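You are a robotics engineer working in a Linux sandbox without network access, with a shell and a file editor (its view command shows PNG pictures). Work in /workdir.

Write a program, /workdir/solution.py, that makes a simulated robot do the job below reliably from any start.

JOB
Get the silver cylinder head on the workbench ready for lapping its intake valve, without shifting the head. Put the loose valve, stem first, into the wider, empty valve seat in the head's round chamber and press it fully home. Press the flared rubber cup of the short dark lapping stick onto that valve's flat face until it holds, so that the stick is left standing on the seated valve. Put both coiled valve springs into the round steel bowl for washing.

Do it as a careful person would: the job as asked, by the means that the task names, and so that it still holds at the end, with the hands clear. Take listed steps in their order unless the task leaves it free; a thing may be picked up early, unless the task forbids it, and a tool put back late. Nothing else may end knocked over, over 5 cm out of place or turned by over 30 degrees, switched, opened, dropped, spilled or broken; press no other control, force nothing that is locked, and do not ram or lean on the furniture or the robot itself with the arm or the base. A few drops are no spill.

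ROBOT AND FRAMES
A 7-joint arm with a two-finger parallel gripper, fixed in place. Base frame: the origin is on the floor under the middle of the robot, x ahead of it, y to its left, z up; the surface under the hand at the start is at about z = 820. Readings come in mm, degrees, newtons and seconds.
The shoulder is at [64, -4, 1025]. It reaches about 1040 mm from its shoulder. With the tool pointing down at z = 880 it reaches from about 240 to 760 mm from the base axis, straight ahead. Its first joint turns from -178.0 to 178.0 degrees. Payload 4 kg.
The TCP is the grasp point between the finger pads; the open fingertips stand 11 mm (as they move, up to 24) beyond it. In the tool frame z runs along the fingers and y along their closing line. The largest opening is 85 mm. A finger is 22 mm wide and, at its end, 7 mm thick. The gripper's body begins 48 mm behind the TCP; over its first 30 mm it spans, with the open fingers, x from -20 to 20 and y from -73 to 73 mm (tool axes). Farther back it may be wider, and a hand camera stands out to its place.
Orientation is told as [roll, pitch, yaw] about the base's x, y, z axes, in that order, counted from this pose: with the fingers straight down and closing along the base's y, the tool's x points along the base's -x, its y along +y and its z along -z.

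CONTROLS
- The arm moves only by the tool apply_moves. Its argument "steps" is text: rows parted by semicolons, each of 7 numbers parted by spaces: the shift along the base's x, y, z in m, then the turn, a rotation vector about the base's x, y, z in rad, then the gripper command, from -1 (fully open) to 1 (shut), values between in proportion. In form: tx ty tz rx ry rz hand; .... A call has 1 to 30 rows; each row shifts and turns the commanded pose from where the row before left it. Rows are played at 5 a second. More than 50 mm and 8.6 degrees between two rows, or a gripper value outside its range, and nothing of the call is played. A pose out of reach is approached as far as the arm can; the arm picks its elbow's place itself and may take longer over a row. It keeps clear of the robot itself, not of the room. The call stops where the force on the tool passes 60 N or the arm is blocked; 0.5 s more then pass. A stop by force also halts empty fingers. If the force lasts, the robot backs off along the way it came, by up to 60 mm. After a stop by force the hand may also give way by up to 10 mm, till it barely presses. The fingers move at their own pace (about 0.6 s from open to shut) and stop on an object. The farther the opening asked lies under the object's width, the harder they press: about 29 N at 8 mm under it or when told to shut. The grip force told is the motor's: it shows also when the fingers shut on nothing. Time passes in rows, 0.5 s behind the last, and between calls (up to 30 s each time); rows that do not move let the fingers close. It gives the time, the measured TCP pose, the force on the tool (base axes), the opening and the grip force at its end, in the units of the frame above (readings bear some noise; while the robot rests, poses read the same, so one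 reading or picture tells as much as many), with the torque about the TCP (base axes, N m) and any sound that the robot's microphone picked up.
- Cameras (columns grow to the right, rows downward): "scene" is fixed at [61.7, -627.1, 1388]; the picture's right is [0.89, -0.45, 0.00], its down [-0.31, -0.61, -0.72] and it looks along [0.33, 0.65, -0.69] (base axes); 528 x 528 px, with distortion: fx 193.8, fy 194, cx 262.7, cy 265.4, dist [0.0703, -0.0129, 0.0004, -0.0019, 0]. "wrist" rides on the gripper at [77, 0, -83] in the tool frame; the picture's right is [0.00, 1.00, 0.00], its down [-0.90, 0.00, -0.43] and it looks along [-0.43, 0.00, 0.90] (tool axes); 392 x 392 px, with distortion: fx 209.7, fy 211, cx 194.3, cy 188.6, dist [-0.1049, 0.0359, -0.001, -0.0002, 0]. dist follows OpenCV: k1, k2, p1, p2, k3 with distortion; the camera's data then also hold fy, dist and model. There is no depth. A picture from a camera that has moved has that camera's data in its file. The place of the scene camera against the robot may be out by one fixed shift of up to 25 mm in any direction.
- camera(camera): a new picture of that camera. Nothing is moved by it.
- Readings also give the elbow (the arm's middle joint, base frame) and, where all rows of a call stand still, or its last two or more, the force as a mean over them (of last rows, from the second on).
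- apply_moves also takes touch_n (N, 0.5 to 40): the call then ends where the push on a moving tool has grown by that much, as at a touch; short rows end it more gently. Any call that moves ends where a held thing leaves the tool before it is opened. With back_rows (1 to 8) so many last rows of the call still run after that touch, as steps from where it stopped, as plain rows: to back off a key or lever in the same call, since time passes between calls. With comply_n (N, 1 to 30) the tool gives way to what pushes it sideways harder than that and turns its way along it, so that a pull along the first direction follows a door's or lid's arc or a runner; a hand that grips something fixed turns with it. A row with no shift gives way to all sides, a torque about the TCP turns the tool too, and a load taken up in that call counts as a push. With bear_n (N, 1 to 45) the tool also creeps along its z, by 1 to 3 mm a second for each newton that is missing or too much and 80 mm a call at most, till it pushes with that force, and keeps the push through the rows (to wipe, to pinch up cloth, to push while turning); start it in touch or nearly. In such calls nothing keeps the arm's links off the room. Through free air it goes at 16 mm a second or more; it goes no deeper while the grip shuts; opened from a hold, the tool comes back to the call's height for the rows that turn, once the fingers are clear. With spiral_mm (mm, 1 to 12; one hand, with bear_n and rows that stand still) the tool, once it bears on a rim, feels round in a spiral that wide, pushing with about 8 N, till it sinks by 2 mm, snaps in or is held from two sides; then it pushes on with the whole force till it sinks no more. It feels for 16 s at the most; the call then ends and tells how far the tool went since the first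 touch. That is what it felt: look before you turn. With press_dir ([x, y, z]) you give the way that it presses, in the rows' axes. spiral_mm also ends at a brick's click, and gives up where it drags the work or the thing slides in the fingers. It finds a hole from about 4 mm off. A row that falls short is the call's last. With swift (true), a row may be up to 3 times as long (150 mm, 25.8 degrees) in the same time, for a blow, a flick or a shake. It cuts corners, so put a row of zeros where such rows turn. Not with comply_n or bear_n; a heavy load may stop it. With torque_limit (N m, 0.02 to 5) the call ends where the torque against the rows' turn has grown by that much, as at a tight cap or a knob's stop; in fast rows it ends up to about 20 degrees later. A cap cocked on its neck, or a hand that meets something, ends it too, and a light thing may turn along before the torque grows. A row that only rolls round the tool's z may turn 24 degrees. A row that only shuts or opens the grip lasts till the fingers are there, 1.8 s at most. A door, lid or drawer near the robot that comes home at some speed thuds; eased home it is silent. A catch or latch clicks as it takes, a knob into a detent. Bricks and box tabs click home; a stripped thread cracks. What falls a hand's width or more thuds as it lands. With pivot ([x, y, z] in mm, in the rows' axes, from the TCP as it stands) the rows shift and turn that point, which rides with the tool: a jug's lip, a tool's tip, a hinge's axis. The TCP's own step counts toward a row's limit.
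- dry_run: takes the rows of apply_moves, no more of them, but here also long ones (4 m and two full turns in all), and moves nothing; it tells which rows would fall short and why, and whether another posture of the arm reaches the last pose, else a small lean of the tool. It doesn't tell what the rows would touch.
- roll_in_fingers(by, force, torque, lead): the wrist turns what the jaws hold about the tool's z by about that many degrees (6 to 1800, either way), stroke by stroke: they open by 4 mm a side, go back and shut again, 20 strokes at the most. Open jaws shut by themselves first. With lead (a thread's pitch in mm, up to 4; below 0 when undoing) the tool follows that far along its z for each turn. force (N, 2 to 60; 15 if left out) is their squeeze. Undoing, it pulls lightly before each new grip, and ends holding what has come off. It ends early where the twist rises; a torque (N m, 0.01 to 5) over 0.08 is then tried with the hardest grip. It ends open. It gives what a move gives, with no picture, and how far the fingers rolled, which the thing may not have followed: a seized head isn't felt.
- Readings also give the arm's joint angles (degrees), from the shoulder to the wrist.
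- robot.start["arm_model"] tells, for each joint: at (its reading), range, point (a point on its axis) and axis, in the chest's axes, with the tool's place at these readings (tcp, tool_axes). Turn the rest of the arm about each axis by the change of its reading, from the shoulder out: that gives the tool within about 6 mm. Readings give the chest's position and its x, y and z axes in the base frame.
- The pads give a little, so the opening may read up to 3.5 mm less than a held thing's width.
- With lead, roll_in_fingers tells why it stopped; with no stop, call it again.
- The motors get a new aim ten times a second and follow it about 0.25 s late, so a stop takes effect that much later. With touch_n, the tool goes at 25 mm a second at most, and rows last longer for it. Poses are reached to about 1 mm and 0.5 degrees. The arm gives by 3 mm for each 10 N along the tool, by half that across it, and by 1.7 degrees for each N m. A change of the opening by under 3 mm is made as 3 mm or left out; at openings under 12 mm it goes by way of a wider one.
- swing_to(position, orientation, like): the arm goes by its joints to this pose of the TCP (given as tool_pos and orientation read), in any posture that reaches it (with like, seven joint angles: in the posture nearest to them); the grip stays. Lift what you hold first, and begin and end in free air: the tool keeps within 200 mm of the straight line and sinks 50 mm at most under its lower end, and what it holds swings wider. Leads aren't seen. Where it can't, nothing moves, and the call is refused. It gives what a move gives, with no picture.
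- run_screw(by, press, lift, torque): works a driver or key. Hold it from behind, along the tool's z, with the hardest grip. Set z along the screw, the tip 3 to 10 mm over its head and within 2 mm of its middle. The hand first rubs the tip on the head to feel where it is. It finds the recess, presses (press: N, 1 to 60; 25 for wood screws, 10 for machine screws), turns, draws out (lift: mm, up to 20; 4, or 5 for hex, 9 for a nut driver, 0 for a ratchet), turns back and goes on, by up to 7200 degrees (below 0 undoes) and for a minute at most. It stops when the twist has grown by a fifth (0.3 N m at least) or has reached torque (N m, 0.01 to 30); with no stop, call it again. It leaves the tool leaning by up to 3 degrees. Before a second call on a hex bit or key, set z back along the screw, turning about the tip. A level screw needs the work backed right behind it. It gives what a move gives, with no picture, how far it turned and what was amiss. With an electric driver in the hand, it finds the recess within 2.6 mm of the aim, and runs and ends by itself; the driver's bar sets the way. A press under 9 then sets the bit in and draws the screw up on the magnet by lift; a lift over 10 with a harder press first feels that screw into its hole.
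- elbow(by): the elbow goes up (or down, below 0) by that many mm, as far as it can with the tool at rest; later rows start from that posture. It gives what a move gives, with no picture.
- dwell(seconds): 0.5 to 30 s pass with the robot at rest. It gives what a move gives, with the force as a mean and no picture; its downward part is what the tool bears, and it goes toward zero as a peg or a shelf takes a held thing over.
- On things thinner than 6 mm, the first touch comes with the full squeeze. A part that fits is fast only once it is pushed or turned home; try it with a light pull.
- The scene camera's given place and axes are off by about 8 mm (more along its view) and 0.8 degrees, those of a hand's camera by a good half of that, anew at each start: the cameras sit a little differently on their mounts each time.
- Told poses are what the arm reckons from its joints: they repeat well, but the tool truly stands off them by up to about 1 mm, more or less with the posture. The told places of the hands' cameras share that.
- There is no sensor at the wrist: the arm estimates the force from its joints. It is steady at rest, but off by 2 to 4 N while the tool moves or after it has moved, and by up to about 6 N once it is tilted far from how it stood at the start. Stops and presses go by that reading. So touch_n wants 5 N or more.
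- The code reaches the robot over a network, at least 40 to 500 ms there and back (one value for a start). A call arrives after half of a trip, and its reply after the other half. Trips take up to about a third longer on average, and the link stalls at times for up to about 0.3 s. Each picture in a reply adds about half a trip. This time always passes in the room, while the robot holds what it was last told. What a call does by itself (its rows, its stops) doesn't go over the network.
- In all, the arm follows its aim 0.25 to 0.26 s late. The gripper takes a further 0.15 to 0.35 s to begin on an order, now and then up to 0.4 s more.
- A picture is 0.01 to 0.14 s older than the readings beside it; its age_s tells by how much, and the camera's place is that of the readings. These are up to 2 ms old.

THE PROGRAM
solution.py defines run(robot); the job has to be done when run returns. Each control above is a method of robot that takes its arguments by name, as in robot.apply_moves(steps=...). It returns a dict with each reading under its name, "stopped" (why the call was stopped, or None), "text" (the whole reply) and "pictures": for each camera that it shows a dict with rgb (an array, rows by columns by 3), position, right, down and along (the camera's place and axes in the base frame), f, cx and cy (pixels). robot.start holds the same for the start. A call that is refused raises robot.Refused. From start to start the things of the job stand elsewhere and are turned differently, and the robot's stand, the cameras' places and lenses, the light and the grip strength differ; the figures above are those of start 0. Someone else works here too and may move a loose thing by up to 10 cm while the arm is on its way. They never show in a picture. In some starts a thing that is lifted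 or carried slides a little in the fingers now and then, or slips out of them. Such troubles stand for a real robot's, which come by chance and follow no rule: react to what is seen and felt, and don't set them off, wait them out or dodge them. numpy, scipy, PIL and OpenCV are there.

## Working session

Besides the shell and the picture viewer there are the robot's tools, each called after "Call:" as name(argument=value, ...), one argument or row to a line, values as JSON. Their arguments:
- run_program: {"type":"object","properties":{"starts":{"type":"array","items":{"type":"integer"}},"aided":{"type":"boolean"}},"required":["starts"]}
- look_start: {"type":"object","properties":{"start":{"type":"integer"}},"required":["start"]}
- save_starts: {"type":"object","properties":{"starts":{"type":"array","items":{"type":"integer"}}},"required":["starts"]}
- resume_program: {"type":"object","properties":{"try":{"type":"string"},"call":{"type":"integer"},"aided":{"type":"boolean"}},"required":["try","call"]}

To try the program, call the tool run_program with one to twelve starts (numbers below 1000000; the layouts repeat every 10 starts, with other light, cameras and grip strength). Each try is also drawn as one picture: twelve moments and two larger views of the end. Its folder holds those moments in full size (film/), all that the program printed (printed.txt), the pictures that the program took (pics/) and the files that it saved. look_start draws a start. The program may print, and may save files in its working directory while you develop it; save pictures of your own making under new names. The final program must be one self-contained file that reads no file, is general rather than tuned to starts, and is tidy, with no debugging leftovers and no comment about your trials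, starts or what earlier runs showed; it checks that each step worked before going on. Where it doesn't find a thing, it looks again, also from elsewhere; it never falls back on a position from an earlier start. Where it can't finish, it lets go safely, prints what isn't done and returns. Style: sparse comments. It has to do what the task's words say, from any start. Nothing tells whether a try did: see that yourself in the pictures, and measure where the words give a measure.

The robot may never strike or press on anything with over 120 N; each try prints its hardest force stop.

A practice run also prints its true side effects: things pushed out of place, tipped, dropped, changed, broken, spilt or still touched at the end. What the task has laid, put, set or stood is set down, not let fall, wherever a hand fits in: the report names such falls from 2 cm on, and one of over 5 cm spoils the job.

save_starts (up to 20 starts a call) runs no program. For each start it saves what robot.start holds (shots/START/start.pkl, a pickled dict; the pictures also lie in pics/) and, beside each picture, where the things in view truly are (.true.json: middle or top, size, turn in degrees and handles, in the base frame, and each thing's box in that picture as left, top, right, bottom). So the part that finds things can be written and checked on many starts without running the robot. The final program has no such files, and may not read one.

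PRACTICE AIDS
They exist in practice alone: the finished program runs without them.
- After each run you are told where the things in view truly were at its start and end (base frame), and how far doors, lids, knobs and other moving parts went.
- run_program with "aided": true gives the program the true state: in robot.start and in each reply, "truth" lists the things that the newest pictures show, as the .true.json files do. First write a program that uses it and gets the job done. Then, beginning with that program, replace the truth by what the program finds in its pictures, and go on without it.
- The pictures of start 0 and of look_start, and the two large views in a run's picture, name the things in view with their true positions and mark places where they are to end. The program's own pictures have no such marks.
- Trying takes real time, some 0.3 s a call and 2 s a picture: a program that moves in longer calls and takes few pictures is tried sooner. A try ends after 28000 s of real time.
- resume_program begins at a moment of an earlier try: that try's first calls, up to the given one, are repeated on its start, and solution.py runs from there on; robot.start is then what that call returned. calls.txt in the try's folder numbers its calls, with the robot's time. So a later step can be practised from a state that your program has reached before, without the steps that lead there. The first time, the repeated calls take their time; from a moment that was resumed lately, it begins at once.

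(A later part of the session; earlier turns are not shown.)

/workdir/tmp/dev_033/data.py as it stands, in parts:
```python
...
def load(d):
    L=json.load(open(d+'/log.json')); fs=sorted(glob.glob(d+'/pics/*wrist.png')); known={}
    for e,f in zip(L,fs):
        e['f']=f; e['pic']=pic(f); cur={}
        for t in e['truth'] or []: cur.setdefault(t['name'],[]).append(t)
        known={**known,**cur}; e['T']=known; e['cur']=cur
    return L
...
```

Call:
run_program(
  starts=[630450,630451,630452,630453,630454,630455,630456,630457,630458,630459,630463,630466],
)

```text
start 630450: the program ran to its end; ended at 524 s after 256 calls; force stops 0; side effects: none; picture: runs/045_start630450/film.png
truly, at the start (base frame, mm): intake valve middle [571.0, -403.0, 827.0], turned 105.0 degrees; valve spring middle [390.0, -620.0, 840.0], turned 90.0 degrees; steel wash bowl middle [309.0, -171.0, 850.0], turned -26.0 degrees; valve spring middle [378.0, -585.0, 840.0], turned 130.0 degrees; wire brush middle [492.0, 9.0, 828.0], turned 70.0 degrees; oil can middle [280.0, 50.0, 913.0], turned -110.0 degrees; exhaust valve middle [523.0, -217.0, 867.0], turned -180.0 degrees; valve paste tube middle [620.0, -80.0, 829.0], turned 115.0 degrees; cylinder head middle [534.0, -235.0, 865.0], turned -180.0 degrees; tube cap middle [628.0, -109.0, 830.0], turned 115.0 degrees; funnel middle [300.0, 260.0, 882.0], turned 90.0 degrees; paint brush middle [600.0, 280.0, 827.0], turned 110.0 degrees
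truly, at the end (base frame, mm): intake valve middle [523.0, -244.0, 868.0], turned 23.0 degrees; valve spring middle [327.0, -181.0, 842.0], turned 122.0 degrees; steel wash bowl middle [309.0, -171.0, 850.0], turned -26.0 degrees; valve spring middle [301.0, -165.0, 842.0], turned -173.0 degrees; oil can middle [280.0, 50.0, 913.0], turned -110.0 degrees; lapping stick middle [523.0, -243.0, 935.0], turned 94.0 degrees; exhaust valve middle [523.0, -217.0, 867.0], turned -180.0 degrees; cylinder head middle [534.0, -235.0, 865.0], turned -180.0 degrees; wire brush middle [492.0, 9.0, 828.0], turned 70.0 degrees; spring retainer middle [390.0, -500.0, 826.0], turned 90.0 degrees; valve paste tube middle [620.0, -80.0, 829.0], turned 115.0 degrees
All done.

start 630451: the program ran to its end; ended at 429 s after 252 calls; force stops 0; side effects: none; picture: runs/045_start630451/film.png
truly, at the start (base frame, mm): intake valve middle [688.0, 190.0, 827.0], turned 150.0 degrees; valve spring middle [714.0, -92.0, 840.0], turned 135.0 degrees; steel wash bowl middle [393.0, 21.0, 850.0], turned 74.0 degrees; valve spring middle [681.0, -76.0, 840.0], turned 175.0 degrees; oil can middle [163.0, 304.0, 913.0], turned -65.0 degrees; exhaust valve middle [524.0, 287.0, 867.0], turned -135.0 degrees; wire brush middle [341.0, 424.0, 828.0], turned 115.0 degrees; cylinder head middle [544.0, 282.0, 865.0], turned -135.0 degrees
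truly, at the end (base frame, mm): valve spring middle [373.0, 22.0, 842.0], turned 148.0 degrees; steel wash bowl middle [393.0, 21.0, 850.0], turned 74.0 degrees; valve spring middle [414.0, 22.0, 842.0], turned -174.0 degrees; spring retainer middle [629.0, -7.0, 826.0], turned 135.0 degrees; lapping stick middle [542.0, 268.0, 935.0], turned 141.0 degrees; steel valve tray middle [679.0, -42.0, 842.0], turned 141.0 degrees; spring retainer middle [672.0, -7.0, 826.0], turned 135.0 degrees; oil can middle [163.0, 304.0, 913.0], turned -65.0 degrees; cylinder head middle [544.0, 282.0, 865.0], turned -135.0 degrees
truly, parts that move: left workbench drawer slides from 0 (shut) to 320 (open) mm: 0 at the start, 0 to 0 on the way, 0 at the end
All done.

start 630452: the program ran to its end; ended at 564 s after 278 calls; force stops 0; side effects: none; picture: runs/045_start630452/film.png
truly, at the start (base frame, mm): intake valve middle [688.0, 190.0, 827.0], turned 150.0 degrees; valve spring middle [714.0, -92.0, 840.0], turned 135.0 degrees; steel wash bowl middle [395.0, 109.0, 850.0], turned -70.0 degrees; valve spring middle [681.0, -76.0, 840.0], turned 175.0 degrees; spring retainer middle [629.0, -7.0, 826.0], turned 135.0 degrees; steel valve tray middle [679.0, -42.0, 842.0], turned 141.0 degrees; spring retainer middle [672.0, -7.0, 826.0], turned 135.0 degrees; exhaust valve middle [524.0, 287.0, 867.0], turned -135.0 degrees; cylinder head middle [544.0, 282.0, 865.0], turned -135.0 degrees
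truly, at the end (base frame, mm): intake valve middle [542.0, 269.0, 868.0], turned 31.0 degrees; valve spring middle [376.0, 100.0, 842.0], turned 176.0 degrees; steel wash bowl middle [395.0, 109.0, 850.0], turned -70.0 degrees; valve spring middle [404.0, 110.0, 842.0], turned -160.0 degrees; lapping stick middle [542.0, 268.0, 935.0], turned 138.0 degrees; exhaust valve middle [524.0, 287.0, 867.0], turned -135.0 degrees; oil can middle [163.0, 304.0, 913.0], turned -65.0 degrees; cylinder head middle [544.0, 282.0, 865.0], turned -135.0 degrees; spring retainer middle [629.0, -7.0, 826.0], turned 135.0 degrees; spring retainer middle [672.0, -7.0, 826.0], turned 135.0 degrees; steel valve tray middle [679.0, -42.0, 842.0], turned 141.0 degrees; wire brush middle [341.0, 424.0, 828.0], turned 115.0 degrees
truly, parts that move: left workbench drawer slides from 0 (shut) to 320 (open) mm: 0 at the start, 0 to 0 on the way, 0 at the end
seat_valve: the valve slipped out of the fingers
All done.

start 630453: the program ran to its end; ended at 734 s after 358 calls; force stops 0; side effects: none; picture: runs/045_start630453/film.png
truly, at the start (base frame, mm): intake valve middle [724.0, 225.0, 827.0], turned 150.0 degrees; valve spring middle [750.0, -57.0, 840.0], turned 135.0 degrees; steel wash bowl middle [441.0, 149.0, 850.0], turned -130.0 degrees; valve spring middle [716.0, -40.0, 840.0], turned 175.0 degrees; spring retainer middle [665.0, 28.0, 826.0], turned 135.0 degrees; steel valve tray middle [714.0, -7.0, 842.0], turned 141.0 degrees; spring retainer middle [707.0, 28.0, 826.0], turned 135.0 degrees; torch middle [771.0, -248.0, 842.0], turned 150.0 degrees
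truly, at the end (base frame, mm): intake valve middle [577.0, 303.0, 868.0], turned 60.0 degrees; valve spring middle [451.0, 150.0, 842.0], turned 162.0 degrees; steel wash bowl middle [441.0, 149.0, 850.0], turned -130.0 degrees; valve spring middle [422.0, 139.0, 842.0], turned 170.0 degrees; lapping stick middle [577.0, 304.0, 935.0], turned -166.0 degrees; exhaust valve middle [559.0, 322.0, 867.0], turned -135.0 degrees; cylinder head middle [579.0, 317.0, 865.0], turned -135.0 degrees; spring retainer middle [665.0, 28.0, 826.0], turned 135.0 degrees; oil can middle [198.0, 340.0, 913.0], turned -65.0 degrees; spring retainer middle [707.0, 28.0, 826.0], turned 135.0 degrees; steel valve tray middle [714.0, -7.0, 842.0], turned 141.0 degrees; wire brush middle [377.0, 460.0, 828.0], turned 115.0 degrees
truly, parts that move: left workbench drawer slides from 0 (shut) to 320 (open) mm: 0 at the start, 0 to 0 on the way, 0 at the end
seat_valve: the valve slipped out of the fingers
stand_stick: the stick slipped out of the fingers
All done.

start 630454: the program ran to its end; ended at 450 s after 258 calls; force stops 0; side effects: none; picture: runs/045_start630454/film.png
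truly, at the start (base frame, mm): intake valve middle [571.0, -353.0, 827.0], turned 105.0 degrees; valve spring middle [390.0, -570.0, 840.0], turned 90.0 degrees; steel wash bowl middle [318.0, -165.0, 850.0], turned 111.0 degrees; valve spring middle [378.0, -535.0, 840.0], turned 130.0 degrees; exhaust valve middle [523.0, -168.0, 867.0], turned -180.0 degrees; oil can middle [280.0, 100.0, 913.0], turned -110.0 degrees; cylinder head middle [534.0, -185.0, 865.0], turned 180.0 degrees; wire brush middle [492.0, 59.0, 828.0], turned 70.0 degrees; tube cap middle [628.0, -59.0, 830.0], turned 115.0 degrees; valve paste tube middle [620.0, -31.0, 829.0], turned 115.0 degrees
truly, at the end (base frame, mm): intake valve middle [523.0, -193.0, 867.0], turned 34.0 degrees; valve spring middle [336.0, -175.0, 842.0], turned 126.0 degrees; steel wash bowl middle [318.0, -165.0, 850.0], turned 111.0 degrees; valve spring middle [309.0, -160.0, 842.0], turned -173.0 degrees; lapping stick middle [523.0, -194.0, 935.0], turned 86.0 degrees; oil can middle [280.0, 100.0, 913.0], turned -110.0 degrees; exhaust valve middle [523.0, -168.0, 867.0], turned 180.0 degrees; cylinder head middle [534.0, -185.0, 865.0], turned -180.0 degrees; spring retainer middle [390.0, -450.0, 826.0], turned 90.0 degrees; wire brush middle [492.0, 59.0, 828.0], turned 70.0 degrees; spring retainer middle [420.0, -480.0, 826.0], turned 90.0 degrees; steel valve tray middle [400.0, -510.0, 842.0], turned 96.0 degrees; valve paste tube middle [620.0, -31.0, 829.0], turned 115.0 degrees
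truly, parts that move: left workbench drawer slides from 0 (shut) to 320 (open) mm: 0 at the start, 0 to 0 on the way, 0 at the end
All done.

start 630455: the program ran to its end; ended at 567 s after 333 calls; force stops 0; side effects: none; picture: runs/045_start630455/film.png
truly, at the start (base frame, mm): intake valve middle [571.0, -353.0, 827.0], turned 105.0 degrees; valve spring middle [390.0, -570.0, 840.0], turned 90.0 degrees; steel wash bowl middle [279.0, -233.0, 850.0], turned -128.0 degrees; valve spring middle [378.0, -535.0, 840.0], turned 130.0 degrees; oil can middle [280.0, 100.0, 913.0], turned -110.0 degrees; exhaust valve middle [523.0, -168.0, 867.0], turned -180.0 degrees; cylinder head middle [534.0, -185.0, 865.0], turned 180.0 degrees; wire brush middle [492.0, 59.0, 828.0], turned 70.0 degrees; valve paste tube middle [620.0, -31.0, 829.0], turned 115.0 degrees
truly, at the end (base frame, mm): intake valve middle [523.0, -193.0, 867.0], turned -9.0 degrees; valve spring middle [268.0, -215.0, 842.0], turned 111.0 degrees; steel wash bowl middle [279.0, -233.0, 850.0], turned -128.0 degrees; valve spring middle [284.0, -241.0, 842.0], turned 172.0 degrees; lapping stick middle [523.0, -194.0, 935.0], turned 79.0 degrees; oil can middle [280.0, 100.0, 913.0], turned -110.0 degrees; exhaust valve middle [523.0, -168.0, 867.0], turned 180.0 degrees; spring retainer middle [390.0, -450.0, 826.0], turned 90.0 degrees; cylinder head middle [534.0, -185.0, 865.0], turned -180.0 degrees; spring retainer middle [420.0, -480.0, 826.0], turned 90.0 degrees; steel valve tray middle [400.0, -510.0, 842.0], turned 96.0 degrees
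truly, parts that move: left workbench drawer slides from 0 (shut) to 320 (open) mm: 0 at the start, 0 to 0 on the way, 0 at the end
seat_valve: the valve slipped out of the fingers
All done.

start 630456: the program ran to its end; ended at 459 s after 269 calls; force stops 0; side effects: none; picture: runs/045_start630456/film.png
truly, at the start (base frame, mm): intake valve middle [571.0, -353.0, 827.0], turned 105.0 degrees; valve spring middle [390.0, -570.0, 840.0], turned 90.0 degrees; steel wash bowl middle [332.0, -169.0, 850.0], turned -172.0 degrees; valve spring middle [378.0, -535.0, 840.0], turned 130.0 degrees; spring retainer middle [390.0, -450.0, 826.0], turned 90.0 degrees; exhaust valve middle [523.0, -167.0, 867.0], turned -180.0 degrees; cylinder head middle [534.0, -185.0, 865.0], turned -180.0 degrees; steel valve tray middle [400.0, -510.0, 842.0], turned 96.0 degrees; spring retainer middle [420.0, -480.0, 826.0], turned 90.0 degrees
truly, at the end (base frame, mm): intake valve middle [523.0, -193.0, 868.0], turned 31.0 degrees; valve spring middle [351.0, -180.0, 842.0], turned 119.0 degrees; steel wash bowl middle [332.0, -169.0, 850.0], turned -172.0 degrees; valve spring middle [323.0, -163.0, 842.0], turned 179.0 degrees; lapping stick middle [523.0, -193.0, 935.0], turned 96.0 degrees; exhaust valve middle [523.0, -167.0, 867.0], turned -180.0 degrees; oil can middle [280.0, 100.0, 913.0], turned -110.0 degrees; cylinder head middle [534.0, -185.0, 865.0], turned -180.0 degrees; spring retainer middle [390.0, -450.0, 826.0], turned 90.0 degrees; wire brush middle [492.0, 59.0, 828.0], turned 70.0 degrees; spring retainer middle [420.0, -480.0, 826.0], turned 90.0 degrees; steel valve tray middle [400.0, -510.0, 842.0], turned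 96.0 degrees; valve paste tube middle [620.0, -30.0, 829.0], turned 115.0 degrees
truly, parts that move: left workbench drawer slides from 0 (shut) to 320 (open) mm: 0 at the start, 0 to 0 on the way, 0 at the end
All done.

start 630457: the program ran to its end; ended at 435 s after 286 calls; force stops 0; side effects: none; picture: runs/045_start630457/film.png
truly, at the start (base frame, mm): intake valve middle [571.0, -403.0, 827.0], turned 105.0 degrees; valve spring middle [390.0, -620.0, 840.0], turned 90.0 degrees; steel wash bowl middle [284.0, -297.0, 850.0], turned 35.0 degrees; valve spring middle [378.0, -585.0, 840.0], turned 130.0 degrees; exhaust valve middle [523.0, -217.0, 867.0], turned -180.0 degrees; wire brush middle [492.0, 9.0, 828.0], turned 70.0 degrees; cylinder head middle [534.0, -235.0, 865.0], turned -180.0 degrees; oil can middle [280.0, 50.0, 913.0], turned -110.0 degrees; valve paste tube middle [620.0, -80.0, 829.0], turned 115.0 degrees; tube cap middle [628.0, -109.0, 830.0], turned 115.0 degrees; funnel middle [300.0, 260.0, 882.0], turned 90.0 degrees
truly, at the end (base frame, mm): intake valve middle [523.0, -243.0, 868.0], turned 29.0 degrees; valve spring middle [293.0, -312.0, 842.0], turned 104.0 degrees; steel wash bowl middle [284.0, -297.0, 850.0], turned 35.0 degrees; valve spring middle [273.0, -278.0, 842.0], turned 144.0 degrees; lapping stick middle [523.0, -243.0, 935.0], turned 95.0 degrees; exhaust valve middle [523.0, -217.0, 867.0], turned 180.0 degrees; spring retainer middle [390.0, -500.0, 826.0], turned 90.0 degrees; oil can middle [280.0, 50.0, 913.0], turned -110.0 degrees; cylinder head middle [534.0, -235.0, 865.0], turned -180.0 degrees; spring retainer middle [420.0, -530.0, 826.0], turned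 90.0 degrees; steel valve tray middle [400.0, -560.0, 842.0], turned 96.0 degrees
All done.

start 630458: the program ran to its end; ended at 431 s after 256 calls; force stops 0; side effects: none; picture: runs/045_start630458/film.png
truly, at the start (base frame, mm): intake valve middle [571.0, -353.0, 827.0], turned 105.0 degrees; valve spring middle [390.0, -570.0, 840.0], turned 90.0 degrees; steel wash bowl middle [335.0, -229.0, 850.0], turned -90.0 degrees; valve spring middle [378.0, -535.0, 840.0], turned 130.0 degrees; exhaust valve middle [523.0, -167.0, 867.0], turned -180.0 degrees; oil can middle [280.0, 100.0, 913.0], turned -110.0 degrees; wire brush middle [492.0, 59.0, 828.0], turned 70.0 degrees; cylinder head middle [534.0, -185.0, 865.0], turned -180.0 degrees; valve paste tube middle [620.0, -30.0, 829.0], turned 115.0 degrees; tube cap middle [628.0, -59.0, 830.0], turned 115.0 degrees
truly, at the end (base frame, mm): intake valve middle [523.0, -193.0, 867.0], turned 25.0 degrees; valve spring middle [352.0, -238.0, 842.0], turned 121.0 degrees; steel wash bowl middle [335.0, -229.0, 850.0], turned -90.0 degrees; valve spring middle [317.0, -218.0, 842.0], turned 178.0 degrees; lapping stick middle [523.0, -193.0, 935.0], turned 95.0 degrees; exhaust valve middle [523.0, -167.0, 867.0], turned -180.0 degrees; cylinder head middle [534.0, -185.0, 865.0], turned -180.0 degrees; spring retainer middle [390.0, -450.0, 826.0], turned 90.0 degrees; oil can middle [280.0, 100.0, 913.0], turned -110.0 degrees; spring retainer middle [420.0, -480.0, 826.0], turned 90.0 degrees; steel valve tray middle [400.0, -510.0, 842.0], turned 96.0 degrees; wire brush middle [492.0, 59.0, 828.0], turned 70.0 degrees; tube cap middle [628.0, -59.0, 830.0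], turned 115.0 degrees
truly, parts that move: left workbench drawer slides from 0 (shut) to 320 (open) mm: 0 at the start, 0 to 0 on the way, 0 at the end
All done.

start 630459: the program ran to its end; ended at 420 s after 255 calls; force stops 0; side effects: none; picture: runs/045_start630459/film.png
truly, at the start (base frame, mm): intake valve middle [688.0, 190.0, 827.0], turned 150.0 degrees; intake valve guide top [542.0, 268.0, 834.0], turned -135.0 degrees; valve spring middle [714.0, -92.0, 840.0], turned 135.0 degrees; steel wash bowl middle [298.0, 114.0, 850.0], turned -72.0 degrees; valve spring middle [681.0, -76.0, 840.0], turned 175.0 degrees
truly, at the end (base frame, mm): intake valve middle [542.0, 268.0, 867.0], turned 82.0 degrees; intake valve guide top [542.0, 268.0, 834.0], turned -135.0 degrees; valve spring middle [316.0, 125.0, 842.0], turned 170.0 degrees; steel wash bowl middle [298.0, 114.0, 850.0], turned -72.0 degrees; valve spring middle [277.0, 115.0, 842.0], turned 154.0 degrees; oil can middle [162.0, 304.0, 913.0], turned -65.0 degrees; lapping stick middle [542.0, 268.0, 935.0], turned 142.0 degrees; cylinder head middle [544.0, 282.0, 865.0], turned -135.0 degrees; spring retainer middle [629.0, -7.0, 826.0], turned 135.0 degrees; wire brush middle [341.0, 424.0, 828.0], turned 115.0 degrees
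truly, parts that move: left workbench drawer slides from 0 (shut) to 320 (open) mm: 0 at the start, 0 to 0 on the way, 0 at the end
All done.

start 630463: the program ran to its end; ended at 435 s after 251 calls; force stops 0; side effects: none; picture: runs/045_start630463/film.png
truly, at the start (base frame, mm): intake valve middle [724.0, 225.0, 827.0], turned 150.0 degrees; valve spring middle [750.0, -57.0, 840.0], turned 135.0 degrees; steel wash bowl middle [441.0, 149.0, 850.0], turned -130.0 degrees; valve spring middle [716.0, -40.0, 840.0], turned 175.0 degrees; exhaust valve middle [559.0, 322.0, 867.0], turned -135.0 degrees; cylinder head middle [579.0, 317.0, 865.0], turned -135.0 degrees; oil can middle [198.0, 340.0, 913.0], turned -65.0 degrees; wire brush middle [377.0, 460.0, 828.0], turned 115.0 degrees; tube cap middle [556.0, 473.0, 830.0], turned 160.0 degrees; valve paste tube middle [531.0, 488.0, 829.0], turned 160.0 degrees; lapping stick middle [799.0, 332.0, 853.0], turned 135.0 degrees; spring retainer middle [665.0, 28.0, 826.0], turned 135.0 degrees
truly, at the end (base frame, mm): intake valve middle [577.0, 304.0, 867.0], turned 80.0 degrees; valve spring middle [453.0, 150.0, 842.0], turned -179.0 degrees; steel wash bowl middle [441.0, 149.0, 850.0], turned -130.0 degrees; valve spring middle [424.0, 139.0, 842.0], turned -179.0 degrees; lapping stick middle [577.0, 304.0, 935.0], turned 139.0 degrees; exhaust valve middle [559.0, 322.0, 867.0], turned -135.0 degrees; cylinder head middle [579.0, 317.0, 865.0], turned -135.0 degrees; spring retainer middle [665.0, 28.0, 826.0], turned 135.0 degrees; oil can middle [198.0, 340.0, 913.0], turned -65.0 degrees; spring retainer middle [707.0, 28.0, 826.0], turned 135.0 degrees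; steel valve tray middle [714.0, -7.0, 842.0], turned 141.0 degrees; wire brush middle [377.0, 460.0, 828.0], turned 115.0 degrees
All done.

start 630466: the program ran to its end; ended at 444 s after 252 calls; force stops 0; side effects: none; picture: runs/045_start630466/film.png
truly, at the start (base frame, mm): intake valve middle [571.0, -353.0, 827.0], turned 105.0 degrees; valve spring middle [390.0, -570.0, 840.0], turned 90.0 degrees; steel wash bowl middle [332.0, -169.0, 850.0], turned -172.0 degrees; valve spring middle [378.0, -535.0, 840.0], turned 130.0 degrees; oil can middle [280.0, 100.0, 913.0], turned -110.0 degrees; exhaust valve middle [523.0, -167.0, 867.0], turned -180.0 degrees; cylinder head middle [534.0, -185.0, 865.0], turned -180.0 degrees; wire brush middle [492.0, 59.0, 828.0], turned 70.0 degrees; valve paste tube middle [620.0, -30.0, 829.0], turned 115.0 degrees
truly, at the end (base frame, mm): intake valve middle [523.0, -193.0, 867.0], turned 32.0 degrees; valve spring middle [313.0, -159.0, 842.0], turned 127.0 degrees; steel wash bowl middle [332.0, -169.0, 850.0], turned -172.0 degrees; valve spring middle [351.0, -179.0, 842.0], turned -173.0 degrees; lapping stick middle [523.0, -193.0, 935.0], turned 96.0 degrees; exhaust valve middle [523.0, -167.0, 867.0], turned -180.0 degrees; oil can middle [280.0, 100.0, 913.0], turned -110.0 degrees; cylinder head middle [534.0, -185.0, 865.0], turned -180.0 degrees; spring retainer middle [390.0, -450.0, 826.0], turned 90.0 degrees; wire brush middle [492.0, 59.0, 828.0], turned 70.0 degrees; spring retainer middle [420.0, -480.0, 826.0], turned 90.0 degrees; steel valve tray middle [400.0, -510.0, 842.0], turned 96.0 degrees; tube cap middle [628.0, -59.0, 830.0], turned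 115.0 degrees; valve paste tube middle [620.0, -30.0, 829.0], turned 115.0 degrees
truly, parts that move: left workbench drawer slides from 0 (shut) to 320 (open) mm: 0 at the start, 0 to 0 on the way, 0 at the end
All done.
```

```bash
cd /workdir; python3 - <<'EOF'
import glob,json,cv2,numpy as np
run,seat='045_start630451',(542,268,905); row=[]
for f in sorted(glob.glob('runs/%s/pics/*wrist.json'%run)):
    j=json.load(open(f)); n=int(f.split('/')[-1][:3]); d=np.array(seat)-j['position']; z=d@j['along']
    u=j['cx']+j['f']*(d@j['right'])/z; v=j['cy']+j['f']*(d@j['down'])/z
    if n>120 and 0<z<300 and 120<u<270 and 90<v<230:
        c=cv2.resize(cv2.imread(f[:-4]+'png')[int(v)-70:int(v)+50,int(u)-60:int(u)+60],(240,240),interpolation=cv2.INTER_CUBIC); cv2.putText(c,str(n),(3,14),0,0.5,(0,255,255),1); row.append(c)
cv2.imwrite('tmp/chk.png',np.hstack(row[:1]+row[-2:]))
EOF
md5sum solution.py tmp/dev_044/solution.py runs/045_start630466/solution.py; grep -n "open(\|truth\|pickle\|_S\[\|print(" solution.py; grep -n "#" solution.py | cut -c1-150
```

```text
68df8a35afa72f550804fea86ef595a2  solution.py
68df8a35afa72f550804fea86ef595a2  tmp/dev_044/solution.py
68df8a35afa72f550804fea86ef595a2  runs/045_start630466/solution.py
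232:    def footprint(self):
557:    return [pose for _, pose in find_flat(body.footprint(), z, view, range(0, 360, 5), 1.5, 8, near)]
1528:                    print(f"{action.__name__}: {trouble}")
1564:    print("Not done: " + ", ".join(undone) if undone else "All done.")
20:LOW, HIGH = 60.0, 205.0  # travelling heights over the bench: among the parts, and over cans and bottles
36:# ---------------------------------------------------------------- geometry
137:# ---------------------------------------------------------------- shapes
240:# The head's frame lies on its top face, with x toward the chain slot.
278:# How a part can rest: its looks then, the height of its top end, its pitch, where along it to grip,
279:# the score that shadows and other things can reach, and whether it looks so in the tray and the bowl too.
316:# ---------------------------------------------------------------- vision
592:# A way to hold a part: where along it, its width there, the tool's axes, whether that serves the job
593:# or only to move the part elsewhere, and how far off the middle of the pads the part is taken.
616:            if 38 < 90 + part.rest.pitch + lean < 73:  # only at such angles can it be set upright into the head
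658:            return uv - x[5] * normal, normal, sign  # glare makes dark things look thinner
675:# ---------------------------------------------------------------- motion
906:# ---------------------------------------------------------------- the job
924:        self.fitted = []  # points of the parts that are in place on the head
925:        self.checked = []  # possible parts that have been inspected
926:        self.failed = []  # places where the part being fetched was not got hold of
927:        self.blocked = []  # tool poses that did not lead to a grip
929:    # finding things
1172:    # taking and leaving things
1224:                if not self.failures(part):  # it may have been moved; a second inspection settles that
1380:    # the valve
1450:    # the stick
1487:    # the springs
1517:    # the whole
```

View /workdir/tmp/chk.png

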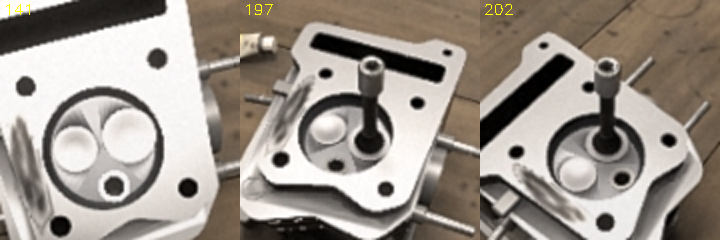

